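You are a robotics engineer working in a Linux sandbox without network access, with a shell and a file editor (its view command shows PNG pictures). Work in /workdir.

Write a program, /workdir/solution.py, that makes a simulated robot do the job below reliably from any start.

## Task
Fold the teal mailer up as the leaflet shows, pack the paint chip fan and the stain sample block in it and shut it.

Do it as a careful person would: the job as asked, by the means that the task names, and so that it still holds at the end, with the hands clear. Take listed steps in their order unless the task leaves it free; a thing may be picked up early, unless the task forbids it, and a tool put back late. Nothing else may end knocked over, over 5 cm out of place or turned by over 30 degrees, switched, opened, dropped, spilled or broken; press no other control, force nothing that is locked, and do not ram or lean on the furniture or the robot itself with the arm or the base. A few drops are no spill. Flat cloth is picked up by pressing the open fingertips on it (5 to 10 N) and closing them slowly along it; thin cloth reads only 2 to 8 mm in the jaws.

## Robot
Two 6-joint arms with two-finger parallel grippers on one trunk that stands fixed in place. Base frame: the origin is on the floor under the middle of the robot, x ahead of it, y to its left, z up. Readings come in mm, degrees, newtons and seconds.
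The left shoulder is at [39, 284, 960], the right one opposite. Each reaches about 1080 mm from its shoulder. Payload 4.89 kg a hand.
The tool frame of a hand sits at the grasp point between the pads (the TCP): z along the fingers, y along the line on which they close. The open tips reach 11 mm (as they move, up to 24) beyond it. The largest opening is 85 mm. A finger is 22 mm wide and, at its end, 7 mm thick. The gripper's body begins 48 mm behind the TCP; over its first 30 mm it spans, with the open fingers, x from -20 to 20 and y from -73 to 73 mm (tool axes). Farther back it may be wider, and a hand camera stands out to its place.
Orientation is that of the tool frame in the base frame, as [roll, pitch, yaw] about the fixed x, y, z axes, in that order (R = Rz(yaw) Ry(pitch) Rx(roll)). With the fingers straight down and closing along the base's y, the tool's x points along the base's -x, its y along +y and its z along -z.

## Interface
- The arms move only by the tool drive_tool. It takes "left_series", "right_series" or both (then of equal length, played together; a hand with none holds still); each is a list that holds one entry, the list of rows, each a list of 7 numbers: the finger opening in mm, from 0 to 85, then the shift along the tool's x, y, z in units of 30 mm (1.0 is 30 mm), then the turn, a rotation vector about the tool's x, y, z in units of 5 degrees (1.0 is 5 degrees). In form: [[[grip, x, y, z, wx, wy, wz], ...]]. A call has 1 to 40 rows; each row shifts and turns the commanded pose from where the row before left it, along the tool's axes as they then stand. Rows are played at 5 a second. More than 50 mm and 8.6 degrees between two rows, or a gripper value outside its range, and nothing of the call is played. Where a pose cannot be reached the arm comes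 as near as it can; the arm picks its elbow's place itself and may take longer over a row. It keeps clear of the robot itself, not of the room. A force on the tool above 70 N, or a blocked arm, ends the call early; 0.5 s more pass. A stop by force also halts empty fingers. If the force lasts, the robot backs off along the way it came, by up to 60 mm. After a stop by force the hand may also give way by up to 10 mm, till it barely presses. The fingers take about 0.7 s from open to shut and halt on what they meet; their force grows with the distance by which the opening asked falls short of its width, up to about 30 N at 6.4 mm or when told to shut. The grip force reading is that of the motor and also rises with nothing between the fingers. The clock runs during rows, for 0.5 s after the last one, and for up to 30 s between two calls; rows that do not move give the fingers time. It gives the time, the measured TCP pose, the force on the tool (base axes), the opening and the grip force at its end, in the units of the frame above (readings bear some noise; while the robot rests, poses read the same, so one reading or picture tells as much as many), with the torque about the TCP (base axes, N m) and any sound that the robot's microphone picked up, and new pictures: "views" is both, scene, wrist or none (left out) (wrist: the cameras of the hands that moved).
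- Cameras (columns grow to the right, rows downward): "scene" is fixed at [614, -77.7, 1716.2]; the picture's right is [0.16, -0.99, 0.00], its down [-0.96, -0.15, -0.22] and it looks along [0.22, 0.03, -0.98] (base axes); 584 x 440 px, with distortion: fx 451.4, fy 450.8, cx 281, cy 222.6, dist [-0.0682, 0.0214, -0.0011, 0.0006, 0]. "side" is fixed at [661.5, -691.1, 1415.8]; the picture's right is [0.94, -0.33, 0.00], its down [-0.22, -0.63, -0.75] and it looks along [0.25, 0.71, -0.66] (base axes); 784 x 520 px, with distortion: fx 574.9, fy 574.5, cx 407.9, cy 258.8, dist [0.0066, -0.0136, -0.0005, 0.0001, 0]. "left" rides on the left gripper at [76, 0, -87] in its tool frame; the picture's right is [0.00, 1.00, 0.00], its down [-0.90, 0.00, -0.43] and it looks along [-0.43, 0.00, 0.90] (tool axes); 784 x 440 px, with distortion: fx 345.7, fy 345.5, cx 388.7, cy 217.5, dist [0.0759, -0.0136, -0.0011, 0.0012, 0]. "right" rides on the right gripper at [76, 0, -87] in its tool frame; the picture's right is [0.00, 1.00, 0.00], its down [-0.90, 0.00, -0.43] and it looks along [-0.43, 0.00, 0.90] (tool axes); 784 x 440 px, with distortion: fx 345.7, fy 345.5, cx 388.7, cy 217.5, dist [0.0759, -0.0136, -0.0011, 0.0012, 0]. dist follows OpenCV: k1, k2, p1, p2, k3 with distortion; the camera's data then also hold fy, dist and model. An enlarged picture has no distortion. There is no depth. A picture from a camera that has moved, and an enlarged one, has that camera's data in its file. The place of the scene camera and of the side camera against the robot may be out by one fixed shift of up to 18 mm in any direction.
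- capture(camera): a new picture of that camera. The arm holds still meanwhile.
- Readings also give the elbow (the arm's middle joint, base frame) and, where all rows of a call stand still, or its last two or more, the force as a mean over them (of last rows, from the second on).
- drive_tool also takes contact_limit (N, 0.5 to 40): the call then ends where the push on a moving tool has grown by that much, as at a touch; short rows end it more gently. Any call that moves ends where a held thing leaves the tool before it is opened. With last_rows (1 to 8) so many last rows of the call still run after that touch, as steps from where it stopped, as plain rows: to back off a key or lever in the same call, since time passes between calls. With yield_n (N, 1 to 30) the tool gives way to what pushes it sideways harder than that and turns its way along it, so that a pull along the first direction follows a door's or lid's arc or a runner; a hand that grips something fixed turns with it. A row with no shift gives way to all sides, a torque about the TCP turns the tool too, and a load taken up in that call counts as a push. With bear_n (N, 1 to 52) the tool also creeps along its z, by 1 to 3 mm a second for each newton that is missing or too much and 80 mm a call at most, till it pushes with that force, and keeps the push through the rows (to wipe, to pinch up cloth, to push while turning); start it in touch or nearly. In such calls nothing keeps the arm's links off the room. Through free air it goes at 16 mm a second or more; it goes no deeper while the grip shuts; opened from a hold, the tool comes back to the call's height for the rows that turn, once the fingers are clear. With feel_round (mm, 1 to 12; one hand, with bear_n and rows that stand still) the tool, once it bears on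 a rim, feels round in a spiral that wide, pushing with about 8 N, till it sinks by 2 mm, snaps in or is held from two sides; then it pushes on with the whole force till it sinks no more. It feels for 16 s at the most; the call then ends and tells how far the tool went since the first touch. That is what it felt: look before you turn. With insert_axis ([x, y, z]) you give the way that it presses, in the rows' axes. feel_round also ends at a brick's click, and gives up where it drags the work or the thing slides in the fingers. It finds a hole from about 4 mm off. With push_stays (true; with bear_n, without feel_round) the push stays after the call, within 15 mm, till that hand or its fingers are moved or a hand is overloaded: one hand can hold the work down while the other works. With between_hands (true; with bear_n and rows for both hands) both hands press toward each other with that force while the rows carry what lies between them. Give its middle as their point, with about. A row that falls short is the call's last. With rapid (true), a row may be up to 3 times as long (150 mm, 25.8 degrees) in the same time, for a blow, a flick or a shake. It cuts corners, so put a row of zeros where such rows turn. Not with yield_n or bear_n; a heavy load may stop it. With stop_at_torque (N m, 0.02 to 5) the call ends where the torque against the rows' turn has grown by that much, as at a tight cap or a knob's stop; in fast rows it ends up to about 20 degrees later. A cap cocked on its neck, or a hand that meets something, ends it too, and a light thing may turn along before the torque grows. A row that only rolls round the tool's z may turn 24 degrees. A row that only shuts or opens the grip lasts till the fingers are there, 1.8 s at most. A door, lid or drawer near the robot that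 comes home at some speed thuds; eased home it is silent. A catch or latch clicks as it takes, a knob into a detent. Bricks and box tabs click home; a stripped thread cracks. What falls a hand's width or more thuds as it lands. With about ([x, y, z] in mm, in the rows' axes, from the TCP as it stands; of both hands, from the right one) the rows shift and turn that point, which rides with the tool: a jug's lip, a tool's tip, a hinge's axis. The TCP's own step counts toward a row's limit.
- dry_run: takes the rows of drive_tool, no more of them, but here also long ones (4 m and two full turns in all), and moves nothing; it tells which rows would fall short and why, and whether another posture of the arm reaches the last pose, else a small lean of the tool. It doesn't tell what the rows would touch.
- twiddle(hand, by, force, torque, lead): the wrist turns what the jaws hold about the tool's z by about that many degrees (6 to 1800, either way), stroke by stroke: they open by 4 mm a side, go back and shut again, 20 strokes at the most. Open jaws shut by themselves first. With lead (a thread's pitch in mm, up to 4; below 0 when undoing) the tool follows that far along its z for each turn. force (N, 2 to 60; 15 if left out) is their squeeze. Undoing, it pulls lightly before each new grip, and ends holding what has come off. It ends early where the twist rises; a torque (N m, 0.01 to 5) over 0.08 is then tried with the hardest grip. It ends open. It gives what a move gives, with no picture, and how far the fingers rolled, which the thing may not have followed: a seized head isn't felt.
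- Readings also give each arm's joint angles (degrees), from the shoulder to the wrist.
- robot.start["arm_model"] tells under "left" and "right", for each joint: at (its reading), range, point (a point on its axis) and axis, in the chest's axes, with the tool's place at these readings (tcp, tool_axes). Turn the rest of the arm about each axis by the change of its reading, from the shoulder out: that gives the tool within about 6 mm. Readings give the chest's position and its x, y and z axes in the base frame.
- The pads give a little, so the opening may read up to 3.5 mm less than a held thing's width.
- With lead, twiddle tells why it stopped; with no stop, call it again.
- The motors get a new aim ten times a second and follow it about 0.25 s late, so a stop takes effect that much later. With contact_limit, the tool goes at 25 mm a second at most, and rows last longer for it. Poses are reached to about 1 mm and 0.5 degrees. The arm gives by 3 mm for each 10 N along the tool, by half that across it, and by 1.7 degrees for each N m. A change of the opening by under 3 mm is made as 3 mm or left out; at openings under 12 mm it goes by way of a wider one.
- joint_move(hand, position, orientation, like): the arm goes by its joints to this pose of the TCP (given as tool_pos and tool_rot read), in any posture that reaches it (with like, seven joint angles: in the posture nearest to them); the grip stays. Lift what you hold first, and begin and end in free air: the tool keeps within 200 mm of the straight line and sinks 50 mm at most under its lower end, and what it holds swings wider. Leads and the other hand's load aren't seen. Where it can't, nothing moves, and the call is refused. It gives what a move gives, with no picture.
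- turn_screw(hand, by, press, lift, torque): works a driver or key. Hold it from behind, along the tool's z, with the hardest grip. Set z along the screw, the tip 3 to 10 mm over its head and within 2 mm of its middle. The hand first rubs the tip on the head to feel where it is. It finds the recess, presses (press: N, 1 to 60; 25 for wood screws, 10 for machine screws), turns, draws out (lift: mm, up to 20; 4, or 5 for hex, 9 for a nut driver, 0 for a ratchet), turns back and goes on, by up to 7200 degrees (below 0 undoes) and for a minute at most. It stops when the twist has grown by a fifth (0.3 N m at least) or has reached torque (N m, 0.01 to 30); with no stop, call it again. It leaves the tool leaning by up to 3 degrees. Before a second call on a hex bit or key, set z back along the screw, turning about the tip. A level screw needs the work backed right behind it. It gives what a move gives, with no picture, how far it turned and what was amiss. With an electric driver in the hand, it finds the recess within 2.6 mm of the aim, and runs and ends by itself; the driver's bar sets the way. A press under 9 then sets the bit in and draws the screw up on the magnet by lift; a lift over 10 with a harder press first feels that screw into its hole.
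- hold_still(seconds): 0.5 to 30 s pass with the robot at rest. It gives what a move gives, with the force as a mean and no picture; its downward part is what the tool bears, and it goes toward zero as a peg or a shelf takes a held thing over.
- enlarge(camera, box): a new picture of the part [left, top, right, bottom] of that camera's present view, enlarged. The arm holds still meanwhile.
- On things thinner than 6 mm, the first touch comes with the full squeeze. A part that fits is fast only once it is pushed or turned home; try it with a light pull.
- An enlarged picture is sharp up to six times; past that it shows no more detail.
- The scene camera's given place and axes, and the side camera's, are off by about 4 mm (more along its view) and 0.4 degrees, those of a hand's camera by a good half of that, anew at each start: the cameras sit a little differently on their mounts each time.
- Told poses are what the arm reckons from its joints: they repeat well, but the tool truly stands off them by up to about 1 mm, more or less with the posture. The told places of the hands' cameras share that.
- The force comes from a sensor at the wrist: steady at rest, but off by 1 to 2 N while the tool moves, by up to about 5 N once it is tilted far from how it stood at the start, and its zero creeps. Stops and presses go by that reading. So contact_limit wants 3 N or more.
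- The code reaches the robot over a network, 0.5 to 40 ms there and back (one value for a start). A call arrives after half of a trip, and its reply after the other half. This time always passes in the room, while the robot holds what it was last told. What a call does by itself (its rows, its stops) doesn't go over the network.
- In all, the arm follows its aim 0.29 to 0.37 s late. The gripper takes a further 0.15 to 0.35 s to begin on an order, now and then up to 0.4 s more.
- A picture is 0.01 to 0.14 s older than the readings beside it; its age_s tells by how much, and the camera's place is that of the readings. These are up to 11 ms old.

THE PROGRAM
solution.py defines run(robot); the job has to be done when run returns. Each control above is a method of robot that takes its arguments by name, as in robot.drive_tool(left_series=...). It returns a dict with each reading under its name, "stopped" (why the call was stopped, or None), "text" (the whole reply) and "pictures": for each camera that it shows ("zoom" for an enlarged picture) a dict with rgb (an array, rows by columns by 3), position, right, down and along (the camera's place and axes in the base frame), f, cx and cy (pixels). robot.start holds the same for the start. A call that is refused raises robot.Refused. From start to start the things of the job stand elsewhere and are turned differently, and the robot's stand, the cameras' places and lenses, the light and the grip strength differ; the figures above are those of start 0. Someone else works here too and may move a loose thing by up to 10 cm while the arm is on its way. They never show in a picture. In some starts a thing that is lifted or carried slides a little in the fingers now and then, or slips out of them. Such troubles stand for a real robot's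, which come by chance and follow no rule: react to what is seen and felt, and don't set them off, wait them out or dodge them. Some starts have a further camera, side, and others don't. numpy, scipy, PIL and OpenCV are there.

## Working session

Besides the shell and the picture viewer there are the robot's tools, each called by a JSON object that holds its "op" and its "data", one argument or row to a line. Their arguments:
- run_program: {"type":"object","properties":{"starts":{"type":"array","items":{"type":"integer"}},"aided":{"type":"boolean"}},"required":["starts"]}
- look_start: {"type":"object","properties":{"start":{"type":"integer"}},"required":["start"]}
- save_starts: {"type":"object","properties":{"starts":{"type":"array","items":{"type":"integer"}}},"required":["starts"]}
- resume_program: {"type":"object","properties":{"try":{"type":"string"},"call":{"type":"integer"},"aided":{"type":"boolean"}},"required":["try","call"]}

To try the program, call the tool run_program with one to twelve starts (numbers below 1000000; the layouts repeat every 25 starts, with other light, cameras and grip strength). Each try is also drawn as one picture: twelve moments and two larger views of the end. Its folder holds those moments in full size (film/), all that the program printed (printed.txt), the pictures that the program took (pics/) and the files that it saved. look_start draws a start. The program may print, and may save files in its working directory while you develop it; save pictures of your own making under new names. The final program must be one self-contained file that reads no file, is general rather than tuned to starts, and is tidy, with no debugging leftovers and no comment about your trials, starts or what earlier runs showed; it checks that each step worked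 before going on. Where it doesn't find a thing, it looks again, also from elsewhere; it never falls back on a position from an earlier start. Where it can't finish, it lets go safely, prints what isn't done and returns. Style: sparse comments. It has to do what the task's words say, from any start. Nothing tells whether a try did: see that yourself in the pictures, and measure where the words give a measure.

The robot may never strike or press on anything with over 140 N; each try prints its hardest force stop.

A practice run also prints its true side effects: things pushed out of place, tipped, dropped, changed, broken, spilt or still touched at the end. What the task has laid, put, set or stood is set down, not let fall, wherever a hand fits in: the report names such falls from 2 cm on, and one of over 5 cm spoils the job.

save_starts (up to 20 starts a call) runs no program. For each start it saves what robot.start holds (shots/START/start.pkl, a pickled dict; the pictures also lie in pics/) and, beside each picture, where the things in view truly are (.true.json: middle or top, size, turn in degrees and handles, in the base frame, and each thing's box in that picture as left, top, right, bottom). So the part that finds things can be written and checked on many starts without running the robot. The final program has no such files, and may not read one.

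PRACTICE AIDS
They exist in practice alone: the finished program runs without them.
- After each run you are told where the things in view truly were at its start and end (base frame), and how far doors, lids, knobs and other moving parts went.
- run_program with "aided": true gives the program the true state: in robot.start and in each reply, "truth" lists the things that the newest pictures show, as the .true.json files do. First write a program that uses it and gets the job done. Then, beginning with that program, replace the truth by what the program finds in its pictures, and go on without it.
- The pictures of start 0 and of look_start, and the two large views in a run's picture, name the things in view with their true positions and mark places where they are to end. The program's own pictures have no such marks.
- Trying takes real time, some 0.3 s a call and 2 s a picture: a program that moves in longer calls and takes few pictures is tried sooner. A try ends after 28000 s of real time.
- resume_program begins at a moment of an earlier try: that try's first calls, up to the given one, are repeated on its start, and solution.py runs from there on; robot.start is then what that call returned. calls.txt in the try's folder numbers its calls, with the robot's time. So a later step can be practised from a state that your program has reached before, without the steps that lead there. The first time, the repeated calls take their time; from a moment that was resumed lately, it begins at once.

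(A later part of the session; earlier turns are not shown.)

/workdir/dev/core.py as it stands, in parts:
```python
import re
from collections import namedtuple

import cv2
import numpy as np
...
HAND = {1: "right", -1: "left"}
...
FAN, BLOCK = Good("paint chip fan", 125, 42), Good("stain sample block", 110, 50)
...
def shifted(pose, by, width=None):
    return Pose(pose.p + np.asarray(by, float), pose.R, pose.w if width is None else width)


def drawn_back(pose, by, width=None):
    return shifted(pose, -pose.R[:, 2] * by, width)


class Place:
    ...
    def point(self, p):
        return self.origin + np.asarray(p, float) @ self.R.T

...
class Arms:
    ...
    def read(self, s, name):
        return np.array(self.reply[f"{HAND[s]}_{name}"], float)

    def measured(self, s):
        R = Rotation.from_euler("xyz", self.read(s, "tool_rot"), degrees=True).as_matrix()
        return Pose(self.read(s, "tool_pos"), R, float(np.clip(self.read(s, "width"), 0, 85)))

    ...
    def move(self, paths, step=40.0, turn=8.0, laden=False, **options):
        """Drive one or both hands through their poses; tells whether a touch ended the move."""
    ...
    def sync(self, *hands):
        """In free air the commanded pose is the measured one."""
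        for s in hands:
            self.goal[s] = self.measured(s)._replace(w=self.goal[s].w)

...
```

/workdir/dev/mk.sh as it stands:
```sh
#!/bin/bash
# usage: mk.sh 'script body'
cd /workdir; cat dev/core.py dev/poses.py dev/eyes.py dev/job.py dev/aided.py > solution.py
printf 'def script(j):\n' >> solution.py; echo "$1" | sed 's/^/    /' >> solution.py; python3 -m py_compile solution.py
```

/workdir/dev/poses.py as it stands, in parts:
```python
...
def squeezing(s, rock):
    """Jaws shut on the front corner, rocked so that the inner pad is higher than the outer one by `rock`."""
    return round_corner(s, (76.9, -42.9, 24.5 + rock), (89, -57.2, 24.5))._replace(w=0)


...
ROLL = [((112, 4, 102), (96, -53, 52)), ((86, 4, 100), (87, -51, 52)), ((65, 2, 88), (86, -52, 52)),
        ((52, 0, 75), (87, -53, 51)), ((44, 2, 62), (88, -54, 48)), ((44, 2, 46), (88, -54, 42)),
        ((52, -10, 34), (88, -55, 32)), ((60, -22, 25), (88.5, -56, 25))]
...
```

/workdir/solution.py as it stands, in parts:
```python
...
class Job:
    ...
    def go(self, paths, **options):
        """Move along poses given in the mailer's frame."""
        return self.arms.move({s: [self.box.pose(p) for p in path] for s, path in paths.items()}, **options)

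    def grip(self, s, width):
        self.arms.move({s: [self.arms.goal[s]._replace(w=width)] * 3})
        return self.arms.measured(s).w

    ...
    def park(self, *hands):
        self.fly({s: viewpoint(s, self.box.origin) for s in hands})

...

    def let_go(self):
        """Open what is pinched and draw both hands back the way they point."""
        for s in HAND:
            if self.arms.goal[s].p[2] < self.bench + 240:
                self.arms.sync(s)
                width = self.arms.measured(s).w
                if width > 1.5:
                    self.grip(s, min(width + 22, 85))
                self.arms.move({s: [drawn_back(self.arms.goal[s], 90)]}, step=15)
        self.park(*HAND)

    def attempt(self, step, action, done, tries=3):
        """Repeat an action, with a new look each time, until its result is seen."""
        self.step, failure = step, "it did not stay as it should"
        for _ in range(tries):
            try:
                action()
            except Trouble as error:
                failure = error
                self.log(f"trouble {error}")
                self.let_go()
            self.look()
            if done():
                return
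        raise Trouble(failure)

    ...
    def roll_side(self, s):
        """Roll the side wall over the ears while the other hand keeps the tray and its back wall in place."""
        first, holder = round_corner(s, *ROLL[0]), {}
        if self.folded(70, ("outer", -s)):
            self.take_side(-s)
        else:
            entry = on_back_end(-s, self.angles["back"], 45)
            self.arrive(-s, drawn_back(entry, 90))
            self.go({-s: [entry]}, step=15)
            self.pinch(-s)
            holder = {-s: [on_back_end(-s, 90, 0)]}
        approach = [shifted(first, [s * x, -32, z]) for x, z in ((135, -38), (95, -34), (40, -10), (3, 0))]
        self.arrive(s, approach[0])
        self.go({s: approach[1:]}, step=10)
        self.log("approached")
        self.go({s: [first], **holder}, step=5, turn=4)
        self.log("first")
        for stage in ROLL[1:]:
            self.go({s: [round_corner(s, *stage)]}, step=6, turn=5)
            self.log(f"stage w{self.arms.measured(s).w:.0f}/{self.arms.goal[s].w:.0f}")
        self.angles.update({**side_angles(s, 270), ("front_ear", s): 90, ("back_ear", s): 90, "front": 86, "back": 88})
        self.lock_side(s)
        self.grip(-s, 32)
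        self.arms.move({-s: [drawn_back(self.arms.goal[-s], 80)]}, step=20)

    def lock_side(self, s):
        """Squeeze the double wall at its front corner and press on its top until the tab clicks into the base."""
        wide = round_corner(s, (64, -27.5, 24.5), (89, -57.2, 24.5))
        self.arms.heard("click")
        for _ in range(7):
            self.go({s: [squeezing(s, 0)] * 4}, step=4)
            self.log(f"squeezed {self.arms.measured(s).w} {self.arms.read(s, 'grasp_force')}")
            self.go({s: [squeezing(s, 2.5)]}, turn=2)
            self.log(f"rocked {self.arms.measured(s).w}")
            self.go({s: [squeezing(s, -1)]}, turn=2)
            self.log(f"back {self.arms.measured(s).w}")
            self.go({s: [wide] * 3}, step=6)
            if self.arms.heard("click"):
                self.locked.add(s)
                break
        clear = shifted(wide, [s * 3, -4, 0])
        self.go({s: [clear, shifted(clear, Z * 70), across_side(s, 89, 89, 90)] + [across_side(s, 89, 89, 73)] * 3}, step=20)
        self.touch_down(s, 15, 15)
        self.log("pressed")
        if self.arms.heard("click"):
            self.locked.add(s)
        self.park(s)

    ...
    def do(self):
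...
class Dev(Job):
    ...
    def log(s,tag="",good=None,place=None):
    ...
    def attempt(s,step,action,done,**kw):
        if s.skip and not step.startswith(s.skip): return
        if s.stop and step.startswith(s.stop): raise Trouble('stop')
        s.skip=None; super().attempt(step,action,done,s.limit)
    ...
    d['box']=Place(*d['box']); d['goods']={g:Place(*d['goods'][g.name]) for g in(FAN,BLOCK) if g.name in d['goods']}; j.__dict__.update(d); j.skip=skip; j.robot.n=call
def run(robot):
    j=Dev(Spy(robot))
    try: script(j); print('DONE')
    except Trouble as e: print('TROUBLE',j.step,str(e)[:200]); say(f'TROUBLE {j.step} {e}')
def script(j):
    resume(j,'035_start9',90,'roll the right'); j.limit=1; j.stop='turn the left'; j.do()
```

{"op": "resume_program", "data": {
  "try": "035_start9",
  "call": 90,
  "aided": true
}}

```text
start 9: the program ran to its end; ended at 305 s after 30 calls; force stops 0; side effects: none; picture: runs/037_start9/film.png
truly, at the start (base frame, mm): teal mailer middle [749.0, -24.0, 723.0], turned -73.0 degrees; paint chip fan middle [683.0, 342.0, 731.0], turned 108.0 degrees; teal mailer inside top [752.0, -22.0, 725.0], turned -73.0 degrees; stain sample block middle [940.0, -289.0, 731.0], turned 67.0 degrees; teal mailer left inner wall middle [692.0, 162.0, 723.0], turned to -0.0 degrees (shut 90.0, open 0.0); teal mailer left wall top middle [702.0, 129.0, 723.0], turned to -0.0 degrees (shut 90.0, open 0.0); teal mailer left outer wall middle [712.0, 96.0, 723.0], turned to -0.0 degrees (shut 90.0, open 0.0); teal mailer left front ear middle [638.0, 60.0, 723.0], turned to -0.0 degrees (shut 90.0, open 0.0); teal mailer left back ear middle [794.0, 108.0, 723.0], turned to 0.0 degrees (shut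 90.0, open 0.0); teal mailer right front ear middle [703.0, -155.0, 723.0], turned to -0.0 degrees (shut 90.0, open 0.0); teal mailer front wall middle [669.0, -48.0, 723.0], turned to 0.0 degrees (shut 90.0, open 0.0); teal mailer left lid wing middle [875.0, 125.0, 723.0], turned to 0.0 degrees (shut 90.0, open 0.0); teal mailer right outer wall middle [785.0, -143.0, 723.0], turned to -0.0 degrees (shut 90.0, open 0.0); teal mailer right wall top middle [795.0, -177.0, 723.0], turned to -0.0 degrees (shut 90.0, open 0.0); teal mailer right inner wall middle [805.0, -209.0, 723.0], turned to -0.0 degrees (shut 90.0, open 0.0); teal mailer back wall middle [828.0, 0.0, 723.0], turned to -0.0 degrees (shut 90.0, open 0.0)
truly, at the end (base frame, mm): teal mailer middle [597.0, 2.0, 723.0], turned -88.0 degrees; paint chip fan middle [704.0, 349.0, 731.0], turned -180.0 degrees; teal mailer inside top [601.0, 2.0, 725.0], turned -88.0 degrees; stain sample block middle [940.0, -289.0, 731.0], turned 67.0 degrees; teal mailer left lid wing middle [658.0, 110.0, 834.0], turned to 8.0 degrees (shut 90.0, open 0.0); teal mailer right lid wing middle [669.0, -100.0, 833.0], turned to 0.0 degrees (shut 90.0, open 0.0); teal mailer left inner wall middle [589.0, 196.0, 724.0], turned to -0.0 degrees (shut 90.0, open 0.0); teal mailer right wall top middle [600.0, -88.0, 786.0], turned to 93.0 degrees (shut 90.0, open 0.0); teal mailer left wall top middle [590.0, 162.0, 724.0], turned to 0.0 degrees (shut 90.0, open 0.0); teal mailer left front ear middle [539.0, 112.0, 754.0], turned to 0.0 degrees (shut 90.0, open 0.0); teal mailer left back ear middle [643.0, 117.0, 754.0], turned to -0.0 degrees (shut 90.0, open 0.0); teal mailer right outer wall middle [601.0, -91.0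, 755.0], turned to 89.6 degrees (shut 90.0, open 0.0); teal mailer right front ear middle [570.0, -89.0, 754.0], turned to 89.4 degrees (shut 90.0, open 0.0); teal mailer right inner wall middle [600.0, -84.0, 755.0], turned to 86.4 degrees (shut 90.0, open 0.0); teal mailer left outer wall middle [591.0, 127.0, 724.0], turned to 0.5 degrees (shut 90.0, open 0.0); teal mailer right back ear middle [629.0, -87.0, 754.0], turned to 89.4 degrees (shut 90.0, open 0.0)
truly, parts that move: teal mailer left inner wall turns from 90 (shut) to 0 (open) degrees: -0 at the start, -0 to -0 on the way, -0 at the end; teal mailer left wall top turns from 90 (shut) to 0 (open) degrees: -0 at the start, -0 to -0 on the way, 0 at the end; teal mailer left outer wall turns from 90 (shut) to 0 (open) degrees: -0 at the start, -0 to 0.6 on the way, 0.5 at the end; teal mailer left front ear turns from 90 (shut) to 0 (open) degrees: -0 at the start, -0 to -0 on the way, 0 at the end; teal mailer left back ear turns from 90 (shut) to 0 (open) degrees: 0 at the start, -1.7 to 0.6 on the way, -0 at the end; teal mailer right front ear turns from 90 (shut) to 0 (open) degrees: -0 at the start, -0 to 90 on the way, 89.4 at the end; teal mailer front wall turns from 90 (shut) to 0 (open) degrees: 0 at the start, 0 to 88.5 on the way, 87.8 at the end; teal mailer left lid wing turns from 90 (shut) to 0 (open) degrees: 0 at the start, 0 to 8 on the way, 8 at the end
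TROUBLE roll the right wall stop
```

```bash
cd /workdir; cat runs/037_start9/log.txt; grep -n "grasp_force" -r runs/035_start22/calls.txt | head -3; head -5 runs/037_start9/calls.txt | cut -c1-200
```

```text
[95 t258] approached|[-2  0] -0 F=58 B=57 L=-20 rFE=84 rBE=84 rO=82 rT=7 rI=6
[96 t261] first|r[ 1 -4  3]|l[-2  5 -1]|[0 4] 2 B=93 rO=83 rT=8 rI=8
[97 t262] stage w74/73|r[ 6 -1 -1]|l[-5  3 -1]|[-3  1] 1 F=85 rT=17 rI=12
[98 t264] stage w69/68|l[-4  3 -1]|[-3  0] 0 rT=51 rI=12
[99 t265] stage w69/68|l[-4  4 -1]|[-3  1] 0 F=87 rT=71 rI=11
[100 t267] stage w74/73|l[-4  4 -1]|[-2  1] 1 F=85 rI=10
[101 t269] stage w72/71|r[ 4 -3  5]|l[-4  5 -1]|[-3  1] 1 F=85 rT=97 rI=23
[102 t271] stage w59/58|[-2  1] 1 F=85 rT=98 rI=42
  [103] stopped in row 2 (right hand): the held thing left the tool; the comma
[104 t273] stage w44/44|[-1  1] 1 F=86 rT=99 rI=58
[105 t275] squeezed 17.2 42.5|[-1  1] 0 F=85 rT=78 rI=102
[106 t277] rocked 18.0|r[-8  3 -3]|l[ 6 -1  6]|[0 1] 0 F=85 rT=74 rI=106
[107 t279] back 17.2|r[ 1 -3  5]|[-2  1] 1 F=85 rT=79 rI=101
  heard: click
[109 t282] squeezed 19.2 43.3|[-2  0] -0 F=86 rT=81 rI=100
[110 t284] rocked 19.6|r[-8  3 -3]|l[ 7 -1  7]|[ 0 -1] -0 F=87 rT=78 rI=102
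[111 t286] back 18.4|r[-1 -3  4]|[-2  0] 0 F=87 rT=81 rI=99
[114 t293] pressed|[-2  1] 0 
[120 t305] == roll the right wall (off [-1  1] 0; )|[-1  0] -0 
TROUBLE roll the right wall stop
1 0.1 s capture
2 5.2 s drive_tool
3 5.2 s capture
4 5.3 s capture
5 11.1 s drive_tool
```

```bash
cd /workdir; dev/mk.sh "resume(j,'035_start22',126,'roll the left'); j.limit=1; j.stop='slide the tray'; j.locked={1}; j.do()"
```

```text
(no output)
```

{"op": "resume_program", "data": {
  "try": "035_start22",
  "call": 126,
  "aided": true
}}

```text
start 22: the program ran to its end; ended at 416 s after 35 calls; force stops 0; side effects: none; picture: runs/038_start22/film.png
truly, at the start (base frame, mm): teal mailer middle [814.0, 236.0, 723.0], turned -52.0 degrees; paint chip fan middle [725.0, 543.0, 731.0], turned 0.0 degrees; teal mailer inside top [817.0, 238.0, 725.0], turned -52.0 degrees; stain sample block middle [830.0, -197.0, 731.0], turned 59.0 degrees; teal mailer left inner wall middle [694.0, 388.0, 723.0], turned to -0.0 degrees (shut 90.0, open 0.0); teal mailer left wall top middle [715.0, 361.0, 723.0], turned to -0.0 degrees (shut 90.0, open 0.0); teal mailer left front ear middle [680.0, 274.0, 723.0], turned to -0.0 degrees (shut 90.0, open 0.0); teal mailer left outer wall middle [736.0, 334.0, 723.0], turned to -0.0 degrees (shut 90.0, open 0.0); teal mailer left back ear middle [808.0, 375.0, 723.0], turned to 0.0 degrees (shut 90.0, open 0.0); teal mailer front wall middle [749.0, 184.0, 723.0], turned to 0.0 degrees (shut 90.0, open 0.0)
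truly, at the end (base frame, mm): teal mailer middle [599.0, 3.0, 723.0], turned -92.0 degrees; paint chip fan middle [725.0, 543.0, 731.0], turned 0.0 degrees; teal mailer inside top [603.0, 3.0, 725.0], turned -92.0 degrees; stain sample block middle [830.0, -197.0, 731.0], turned 59.0 degrees; teal mailer right lid wing middle [664.0, -104.0, 833.0], turned to 0.0 degrees (shut 90.0, open 0.0); teal mailer left lid wing middle [669.0, 106.0, 834.0], turned to 7.6 degrees (shut 90.0, open 0.0); teal mailer right wall top middle [595.0, -87.0, 786.0], turned to 92.9 degrees (shut 90.0, open 0.0); teal mailer left wall top middle [602.0, 94.0, 786.0], turned to 91.0 degrees (shut 90.0, open 0.0); teal mailer right outer wall middle [595.0, -90.0, 755.0], turned to 89.6 degrees (shut 90.0, open 0.0); teal mailer left outer wall middle [603.0, 97.0, 755.0], turned to 89.6 degrees (shut 90.0, open 0.0); teal mailer left front ear middle [573.0, 95.0, 754.0], turned to 89.4 degrees (shut 90.0, open 0.0); teal mailer right front ear middle [566.0, -86.0, 754.0], turned to 89.4 degrees (shut 90.0, open 0.0); teal mailer right inner wall middle [596.0, -83.0, 756.0], turned to 86.4 degrees (shut 90.0, open 0.0); teal mailer left inner wall middle [602.0, 90.0, 756.0], turned to 88.4 degrees (shut 90.0, open 0.0); teal mailer right back ear middle [624.0, -88.0, 754.0], turned to 89.4 degrees (shut 90.0, open 0.0); teal mailer left back ear middle [631.0, 92.0, 754.0], turned to 89.4 degrees (shut 90.0, open 0.0)
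truly, parts that move: teal mailer left inner wall turns from 90 (shut) to 0 (open) degrees: -0 at the start, -0.9 to 109.6 on the way, 88.4 at the end; teal mailer left wall top turns from 90 (shut) to 0 (open) degrees: -0 at the start, -0.8 to 99.4 on the way, 91 at the end; teal mailer left front ear turns from 90 (shut) to 0 (open) degrees: -0 at the start, -0 to 168.1 on the way, 89.4 at the end; teal mailer left outer wall turns from 90 (shut) to 0 (open) degrees: -0 at the start, -1.4 to 90.4 on the way, 89.6 at the end; teal mailer left back ear turns from 90 (shut) to 0 (open) degrees: 0 at the start, -13.2 to 172 on the way, 89.4 at the end; teal mailer front wall turns from 90 (shut) to 0 (open) degrees: 0 at the start, 0 to 131.6 on the way, 89.3 at the end; teal mailer left lid wing turns from 90 (shut) to 0 (open) degrees: 0 at the start, -0.2 to 29.3 on the way, 7.6 at the end; teal mailer right front ear turns from 90 (shut) to 0 (open) degrees: -0 at the start, -0 to 128.9 on the way, 89.4 at the end
TROUBLE roll the left wall stop
```

```bash
cd /workdir; cat runs/038_start22/log.txt
```

```text
[131 t359] approached|[ 0 -1] -1 lO=84 lT=5 lI=5
[132 t361] first|[0 1] -1 lO=85 lT=5 lI=4
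[133 t364] stage w73/73|[0 0] -1 lT=15 lI=12
  [134] stopped in row 5 (left hand): the held thing left the tool; the comman
[135 t367] stage w69/68|[1 1] -1 lT=49 lI=10
[136 t369] stage w69/68|[1 1] -1 lT=70 lI=10
[137 t370] stage w73/73|[1 1] -1 lI=10
  [138] stopped in row 2 (left hand): the held thing left the tool; the comman
[139 t372] stage w73/71|[0 2] -1 lT=99 lI=19
[140 t373] stage w58/58|[1 1] -1 lT=99 lI=40
[141 t375] stage w46/44|[0 1] -1 lT=99 lI=57
[142 t377] squeezed 36.4 19.4|r[-11  -3   1]|l[10  4  0]|[-4 -3] 1 lT=97 lI=65
[143 t379] rocked 24.8|r[-6  0  0]|[-2 -1] 0 lT=73 lI=100
[144 t381] back 18.8|[0 1] -1 lT=69 lI=110
[146 t384] squeezed 17.2 20.9|[0 1] -1 F=86 lT=75 lI=105
[147 t386] rocked 18.1|r[-4 -2  4]|[-1  1] -1 F=85 lT=74 lI=105
[148 t388] back 17.6|[1 1] -1 F=86 lT=78 lI=103
  heard: click
[150 t391] squeezed 17.2 20.4|[0 1] -1 F=86 lT=80 lI=100
[151 t392] rocked 18.3|r[-5 -2  4]|[-1  1] 0 F=86 lT=79 lI=100
[152 t394] back 17.6|[1 1] -1 F=86 lT=80 lI=100
[155 t401] pressed|[1 1] -1 
[161 t415] == roll the left wall (off [-1  2] -1; )|[ 2 -1] -0 
TROUBLE roll the left wall stop
```

```bash
cd /workdir; python3 - <<'EOF'
j=open('dev/job.py').read()
a=j.index('            self.go({s: [squeezing(s, 0)] * 4}, step=4)'); b=j.index('            self.go({s: [wide] * 3}, step=6)')
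j=j[:a]+'''            self.go({s: [squeezing(s, 0)] * 4 + [squeezing(s, 2.5)] * 2 + [squeezing(s, -1)]}, step=4, turn=2)
            self.log(f"squeezed {self.arms.measured(s).w} {self.arms.read(s, 'grasp_force'):.0f}N")
'''+j[b:]
a=j.index('    def let_go(self):'); b=j.index('    def attempt(')
j=j[:a]+'''    def let_go(self):
        """Set down what is carried, open what is pinched and draw both hands back the way they point."""
        for s in HAND:
            if self.arms.goal[s].p[2] < self.bench + 240:
                self.arms.sync(s)
                width = self.arms.measured(s).w
                if self.arms.goal[s].w == 0 and width > FAN.width - 4:
                    self.arms.move({s: [shifted(self.arms.goal[s], -Z * 90)]}, step=4, contact_limit=4)
                if width > 1.5:
                    self.grip(s, min(width + 22, 85))
                self.arms.move({s: [drawn_back(self.arms.goal[s], 90)]}, step=15)
        if self.box:
            self.park(*HAND)

'''+j[b:]
j=j.replace("            except Trouble as error:\n                failure = error","            except (Trouble, self.robot.Refused) as error:\n                failure = error")
j=j.replace('''        self.log("approached")
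''','').replace('''        self.log("first")
''','').replace('''            self.log(f"stage w{self.arms.measured(s).w:.0f}/{self.arms.goal[s].w:.0f}")
''','''        self.log("rolled")
''')
j+='''

def run(robot):
    job = Job(robot)
    try:
        job.do()
        print("Done: the mailer is folded, packed and shut.")
    except (Trouble, robot.Refused) as error:
        print(f"Not done: could not {job.step} ({error}); the steps after that are left undone.")
        with suppress(Trouble, robot.Refused):
            job.let_go()
'''
open('dev/job.py','w').write(j)
c=open('dev/core.py').read().replace("from collections import namedtuple\n","from collections import namedtuple\nfrom contextlib import suppress\n"); open('dev/core.py','w').write(c)
EOF
cat > dev/final.sh <<'EOF'
#!/bin/bash
# builds the self-contained solution.py without the logging lines
cd /workdir; cat dev/core.py dev/poses.py dev/eyes.py dev/job.py | grep -v 'self\.log(' > solution.py; python3 -m py_compile solution.py; cp solution.py dev/final_last.py
EOF
chmod +x dev/final.sh; sed -n '/def roll_side/,/def relock_side/p' dev/job.py; dev/final.sh; dev/mk.sh "j.limit=2; j.do()"
```

```text
    def roll_side(self, s):
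        """Roll the side wall over the ears while the other hand keeps the tray and its back wall in place."""
        first, holder = round_corner(s, *ROLL[0]), {}
        if self.folded(70, ("outer", -s)):
            self.take_side(-s)
        else:
            entry = on_back_end(-s, self.angles["back"], 45)
            self.arrive(-s, drawn_back(entry, 90))
            self.go({-s: [entry]}, step=15)
            self.pinch(-s)
            holder = {-s: [on_back_end(-s, 90, 0)]}
        approach = [shifted(first, [s * x, -32, z]) for x, z in ((135, -38), (95, -34), (40, -10), (3, 0))]
        self.arrive(s, approach[0])
        self.go({s: approach[1:]}, step=10)
        self.go({s: [first], **holder}, step=5, turn=4)
        for stage in ROLL[1:]:
            self.go({s: [round_corner(s, *stage)]}, step=6, turn=5)
        self.log("rolled")
        self.angles.update({**side_angles(s, 270), ("front_ear", s): 90, ("back_ear", s): 90, "front": 86, "back": 88})
        self.lock_side(s)
        self.grip(-s, 32)
        self.arms.move({-s: [drawn_back(self.arms.goal[-s], 80)]}, step=20)

    def lock_side(self, s):
        """Squeeze the double wall at its front corner and press on its top until the tab clicks into the base."""
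        wide = round_corner(s, (64, -27.5, 24.5), (89, -57.2, 24.5))
        self.arms.heard("click")
        for _ in range(7):
            self.go({s: [squeezing(s, 0)] * 4 + [squeezing(s, 2.5)] * 2 + [squeezing(s, -1)]}, step=4, turn=2)
            self.log(f"squeezed {self.arms.measured(s).w} {self.arms.read(s, 'grasp_force'):.0f}N")
            self.go({s: [wide] * 3}, step=6)
            if self.arms.heard("click"):
                self.locked.add(s)
                break
        clear = shifted(wide, [s * 3, -4, 0])
        self.go({s: [clear, shifted(clear, Z * 70), across_side(s, 89, 89, 90)] + [across_side(s, 89, 89, 73)] * 3}, step=20)
        self.touch_down(s, 15, 15)
        self.log("pressed")
        if self.arms.heard("click"):
            self.locked.add(s)
        self.park(s)

    def relock_side(self, s):
```

{"op": "run_program", "data": {
  "starts": [9,14,5],
  "aided": true
}}

```text
start 9: the program ran to its end; ended at 771 s after 276 calls; force stops 0; side effects: none; picture: runs/039_start9/film.png
truly, at the start (base frame, mm): teal mailer middle [749.0, -24.0, 723.0], turned -73.0 degrees; paint chip fan middle [683.0, 342.0, 731.0], turned 108.0 degrees; teal mailer inside top [752.0, -22.0, 725.0], turned -73.0 degrees; stain sample block middle [940.0, -289.0, 731.0], turned 67.0 degrees; teal mailer left inner wall middle [692.0, 162.0, 723.0], turned to -0.0 degrees (shut 90.0, open 0.0); teal mailer left wall top middle [702.0, 129.0, 723.0], turned to -0.0 degrees (shut 90.0, open 0.0); teal mailer left outer wall middle [712.0, 96.0, 723.0], turned to -0.0 degrees (shut 90.0, open 0.0); teal mailer left front ear middle [638.0, 60.0, 723.0], turned to -0.0 degrees (shut 90.0, open 0.0); teal mailer left back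 ear middle [794.0, 108.0, 723.0], turned to 0.0 degrees (shut 90.0, open 0.0); teal mailer right front ear middle [703.0, -155.0, 723.0], turned to -0.0 degrees (shut 90.0, open 0.0); teal mailer front wall middle [669.0, -48.0, 723.0], turned to 0.0 degrees (shut 90.0, open 0.0); teal mailer left lid wing middle [875.0, 125.0, 723.0], turned to 0.0 degrees (shut 90.0, open 0.0); teal mailer right outer wall middle [785.0, -143.0, 723.0], turned to -0.0 degrees (shut 90.0, open 0.0); teal mailer right wall top middle [795.0, -177.0, 723.0], turned to -0.0 degrees (shut 90.0, open 0.0); teal mailer right inner wall middle [805.0, -209.0, 723.0], turned to -0.0 degrees (shut 90.0, open 0.0); teal mailer back wall middle [828.0, 0.0, 723.0], turned to -0.0 degrees (shut 90.0, open 0.0)
truly, at the end (base frame, mm): teal mailer middle [671.0, -2.0, 723.0], turned -92.0 degrees; paint chip fan middle [667.0, -2.0, 734.0], turned 90.0 degrees; teal mailer inside top [675.0, -2.0, 725.0], turned -92.0 degrees; stain sample block middle [667.0, -2.0, 751.0], turned 89.0 degrees; teal mailer left wall top middle [673.0, 89.0, 786.0], turned to 92.9 degrees (shut 90.0, open 0.0); teal mailer right wall top middle [668.0, -92.0, 787.0], turned to 80.9 degrees (shut 90.0, open 0.0); teal mailer left outer wall middle [673.0, 92.0, 755.0], turned to 89.6 degrees (shut 90.0, open 0.0); teal mailer left front ear middle [644.0, 89.0, 754.0], turned to 89.4 degrees (shut 90.0, open 0.0); teal mailer left lid wing middle [674.0, 81.0, 761.0], turned to 89.0 degrees (shut 90.0, open 0.0); teal mailer left inner wall middle [673.0, 85.0, 756.0], turned to 86.4 degrees (shut 90.0, open 0.0); teal mailer right outer wall middle [668.0, -95.0, 755.0], turned to 89.6 degrees (shut 90.0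, open 0.0); teal mailer left back ear middle [701.0, 88.0, 753.0], turned to 89.5 degrees (shut 90.0, open 0.0); teal mailer right lid wing middle [670.0, -84.0, 761.0], turned to 89.1 degrees (shut 90.0, open 0.0); teal mailer right front ear middle [639.0, -91.0, 754.0], turned to 89.4 degrees (shut 90.0, open 0.0); teal mailer right inner wall middle [668.0, -88.0, 757.0], turned to 98.4 degrees (shut 90.0, open 0.0); teal mailer right back ear middle [697.0, -92.0, 753.0], turned to 89.5 degrees (shut 90.0, open 0.0)
truly, parts that move: teal mailer left inner wall turns from 90 (shut) to 0 (open) degrees: -0 at the start, -0 to 110.4 on the way, 86.4 at the end; teal mailer left wall top turns from 90 (shut) to 0 (open) degrees: -0 at the start, -0 to 99.5 on the way, 92.9 at the end; teal mailer left outer wall turns from 90 (shut) to 0 (open) degrees: -0 at the start, -1 to 90.4 on the way, 89.6 at the end; teal mailer left front ear turns from 90 (shut) to 0 (open) degrees: -0 at the start, -0 to 166.8 on the way, 89.4 at the end; teal mailer left back ear turns from 90 (shut) to 0 (open) degrees: 0 at the start, -11 to 170.9 on the way, 89.5 at the end; teal mailer right front ear turns from 90 (shut) to 0 (open) degrees: -0 at the start, -0 to 125.5 on the way, 89.4 at the end; teal mailer front wall turns from 90 (shut) to 0 (open) degrees: 0 at the start, 0 to 127.2 on the way, 89.2 at the end; teal mailer left lid wing turns from 90 (shut) to 0 (open) degrees: 0 at the start, 0 to 171.1 on the way, 89 at the end
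DONE

start 14: the program ran to its end; ended at 726 s after 257 calls; force stops 0; side effects: none; picture: runs/039_start14/film.png
truly, at the start (base frame, mm): teal mailer middle [779.0, 8.0, 723.0], turned -65.0 degrees; paint chip fan middle [899.0, 325.0, 731.0], turned 25.0 degrees; teal mailer inside top [783.0, 10.0, 725.0], turned -65.0 degrees; stain sample block middle [771.0, -309.0, 731.0], turned -180.0 degrees; teal mailer left inner wall middle [697.0, 184.0, 723.0], turned to -0.0 degrees (shut 90.0, open 0.0); teal mailer left wall top middle [711.0, 153.0, 723.0], turned to -0.0 degrees (shut 90.0, open 0.0); teal mailer right front ear middle [753.0, -128.0, 723.0], turned to -0.0 degrees (shut 90.0, open 0.0); teal mailer left outer wall middle [726.0, 121.0, 723.0], turned to -0.0 degrees (shut 90.0, open 0.0); teal mailer left front ear middle [658.0, 76.0, 723.0], turned to -0.0 degrees (shut 90.0, open 0.0); teal mailer front wall middle [704.0, -27.0, 723.0], turned to 0.0 degrees (shut 90.0, open 0.0); teal mailer right wall top middle [847.0, -137.0, 723.0], turned to -0.0 degrees (shut 90.0, open 0.0); teal mailer right outer wall middle [832.0, -105.0, 723.0], turned to -0.0 degrees (shut 90.0, open 0.0); teal mailer right inner wall middle [861.0, -168.0, 723.0], turned to -0.0 degrees (shut 90.0, open 0.0); teal mailer left back ear middle [805.0, 145.0, 723.0], turned to 0.0 degrees (shut 90.0, open 0.0); teal mailer left lid wing middle [884.0, 173.0, 723.0], turned to 0.0 degrees (shut 90.0, open 0.0); teal mailer right back ear middle [901.0, -59.0, 723.0], turned to 0.0 degrees (shut 90.0, open 0.0)
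truly, at the end (base frame, mm): teal mailer middle [721.0, -1.0, 723.0], turned -92.0 degrees; paint chip fan middle [717.0, -2.0, 734.0], turned -92.0 degrees; teal mailer inside top [725.0, -1.0, 725.0], turned -92.0 degrees; stain sample block middle [717.0, -2.0, 751.0], turned -92.0 degrees; teal mailer left wall top middle [723.0, 89.0, 786.0], turned to 92.3 degrees (shut 90.0, open 0.0); teal mailer right wall top middle [718.0, -91.0, 787.0], turned to 90.2 degrees (shut 90.0, open 0.0); teal mailer left outer wall middle [723.0, 92.0, 755.0], turned to 89.6 degrees (shut 90.0, open 0.0); teal mailer left front ear middle [694.0, 90.0, 754.0], turned to 89.4 degrees (shut 90.0, open 0.0); teal mailer left lid wing middle [725.0, 81.0, 761.0], turned to 89.0 degrees (shut 90.0, open 0.0); teal mailer left inner wall middle [723.0, 85.0, 756.0], turned to 87.0 degrees (shut 90.0, open 0.0); teal mailer left back ear middle [752.0, 88.0, 753.0], turned to 89.5 degrees (shut 90.0, open 0.0); teal mailer right outer wall middle [718.0, -95.0, 755.0], turned to 89.6 degrees (shut 90.0, open 0.0); teal mailer right lid wing middle [720.0, -83.0, 761.0], turned to 89.1 degrees (shut 90.0, open 0.0); teal mailer right front ear middle [689.0, -90.0, 754.0], turned to 89.4 degrees (shut 90.0, open 0.0); teal mailer right inner wall middle [718.0, -87.0, 756.0], turned to 89.2 degrees (shut 90.0, open 0.0); teal mailer right back ear middle [747.0, -92.0, 753.0], turned to 89.5 degrees (shut 90.0, open 0.0)
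truly, parts that move: teal mailer left inner wall turns from 90 (shut) to 0 (open) degrees: -0 at the start, -0.8 to 104.6 on the way, 87 at the end; teal mailer left wall top turns from 90 (shut) to 0 (open) degrees: -0 at the start, -1 to 99.5 on the way, 92.3 at the end; teal mailer right front ear turns from 90 (shut) to 0 (open) degrees: -0 at the start, -0 to 123.6 on the way, 89.4 at the end; teal mailer left outer wall turns from 90 (shut) to 0 (open) degrees: -0 at the start, -1.1 to 90.4 on the way, 89.6 at the end; teal mailer left front ear turns from 90 (shut) to 0 (open) degrees: -0 at the start, -0 to 167.4 on the way, 89.4 at the end; teal mailer front wall turns from 90 (shut) to 0 (open) degrees: 0 at the start, 0 to 128.6 on the way, 89.2 at the end; teal mailer right wall top turns from 90 (shut) to 0 (open) degrees: -0 at the start, -1 to 98.9 on the way, 90.2 at the end; teal mailer right outer wall turns from 90 (shut) to 0 (open) degrees: -0 at the start, -0 to 90.4 on the way, 89.6 at the end
DONE

start 5: the program ran to its end; ended at 757 s after 274 calls; force stops 0; side effects: none; picture: runs/039_start5/film.png
truly, at the start (base frame, mm): teal mailer middle [856.0, 154.0, 723.0], turned 114.0 degrees; paint chip fan middle [834.0, 437.0, 731.0], turned 104.0 degrees; teal mailer inside top [852.0, 153.0, 725.0], turned 114.0 degrees; stain sample block middle [739.0, -215.0, 731.0], turned 164.0 degrees; teal mailer right inner wall middle [777.0, 331.0, 723.0], turned to -0.0 degrees (shut 90.0, open 0.0); teal mailer left lid wing middle [749.0, -8.0, 723.0], turned to 0.0 degrees (shut 90.0, open 0.0); teal mailer right wall top middle [791.0, 300.0, 723.0], turned to -0.0 degrees (shut 90.0, open 0.0); teal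 mailer right back ear middle [736.0, 224.0, 723.0], turned to 0.0 degrees (shut 90.0, open 0.0); teal mailer tuck flap middle [635.0, 56.0, 723.0], turned to -0.0 degrees (shut 90.0, open 0.0); teal mailer right lid wing middle [663.0, 184.0, 723.0], turned to 0.0 degrees (shut 90.0, open 0.0); teal mailer right outer wall middle [805.0, 269.0, 723.0], turned to -0.0 degrees (shut 90.0, open 0.0); teal mailer left back ear middle [827.0, 18.0, 723.0], turned to 0.0 degrees (shut 90.0, open 0.0); teal mailer lid middle [706.0, 87.0, 723.0], turned to -0.0 degrees (shut 90.0, open 0.0)
truly, at the end (base frame, mm): teal mailer middle [674.0, -1.0, 723.0], turned -89.0 degrees; paint chip fan middle [671.0, -1.0, 734.0], turned 91.0 degrees; teal mailer inside top [678.0, -1.0, 725.0], turned -89.0 degrees; stain sample block middle [671.0, -1.0, 751.0], turned 90.0 degrees; teal mailer left wall top middle [673.0, 89.0, 786.0], turned to 92.8 degrees (shut 90.0, open 0.0); teal mailer right wall top middle [675.0, -91.0, 787.0], turned to 90.4 degrees (shut 90.0, open 0.0); teal mailer left outer wall middle [673.0, 93.0, 755.0], turned to 89.6 degrees (shut 90.0, open 0.0); teal mailer left front ear middle [643.0, 89.0, 754.0], turned to 89.4 degrees (shut 90.0, open 0.0); teal mailer left lid wing middle [674.0, 82.0, 761.0], turned to 89.0 degrees (shut 90.0, open 0.0); teal mailer left inner wall middle [673.0, 86.0, 756.0], turned to 86.5 degrees (shut 90.0, open 0.0); teal mailer left back ear middle [701.0, 90.0, 753.0], turned to 89.5 degrees (shut 90.0, open 0.0); teal mailer right outer wall middle [675.0, -94.0, 755.0], turned to 89.6 degrees (shut 90.0, open 0.0); teal mailer right front ear middle [645.0, -91.0, 754.0], turned to 89.4 degrees (shut 90.0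, open 0.0); teal mailer right lid wing middle [676.0, -83.0, 761.0], turned to 89.1 degrees (shut 90.0, open 0.0); teal mailer right inner wall middle [675.0, -87.0, 756.0], turned to 88.9 degrees (shut 90.0, open 0.0); teal mailer right back ear middle [703.0, -91.0, 753.0], turned to 89.4 degrees (shut 90.0, open 0.0)
truly, parts that move: teal mailer right inner wall turns from 90 (shut) to 0 (open) degrees: -0 at the start, -0.6 to 103.1 on the way, 88.9 at the end; teal mailer left lid wing turns from 90 (shut) to 0 (open) degrees: 0 at the start, 0 to 172 on the way, 89 at the end; teal mailer right wall top turns from 90 (shut) to 0 (open) degrees: -0 at the start, -0.5 to 98 on the way, 90.4 at the end; teal mailer right back ear turns from 90 (shut) to 0 (open) degrees: 0 at the start, -13.6 to 128.1 on the way, 89.4 at the end; teal mailer tuck flap turns from 90 (shut) to 0 (open) degrees: -0 at the start, -0 to 113.2 on the way, 88.1 at the end; teal mailer right lid wing turns from 90 (shut) to 0 (open) degrees: 0 at the start, 0 to 172 on the way, 89.1 at the end; teal mailer right outer wall turns from 90 (shut) to 0 (open) degrees: -0 at the start, -1.3 to 90.4 on the way, 89.6 at the end; teal mailer left back ear turns from 90 (shut) to 0 (open) degrees: 0 at the start, -13.6 to 171.9 on the way, 89.5 at the end
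DONE
```

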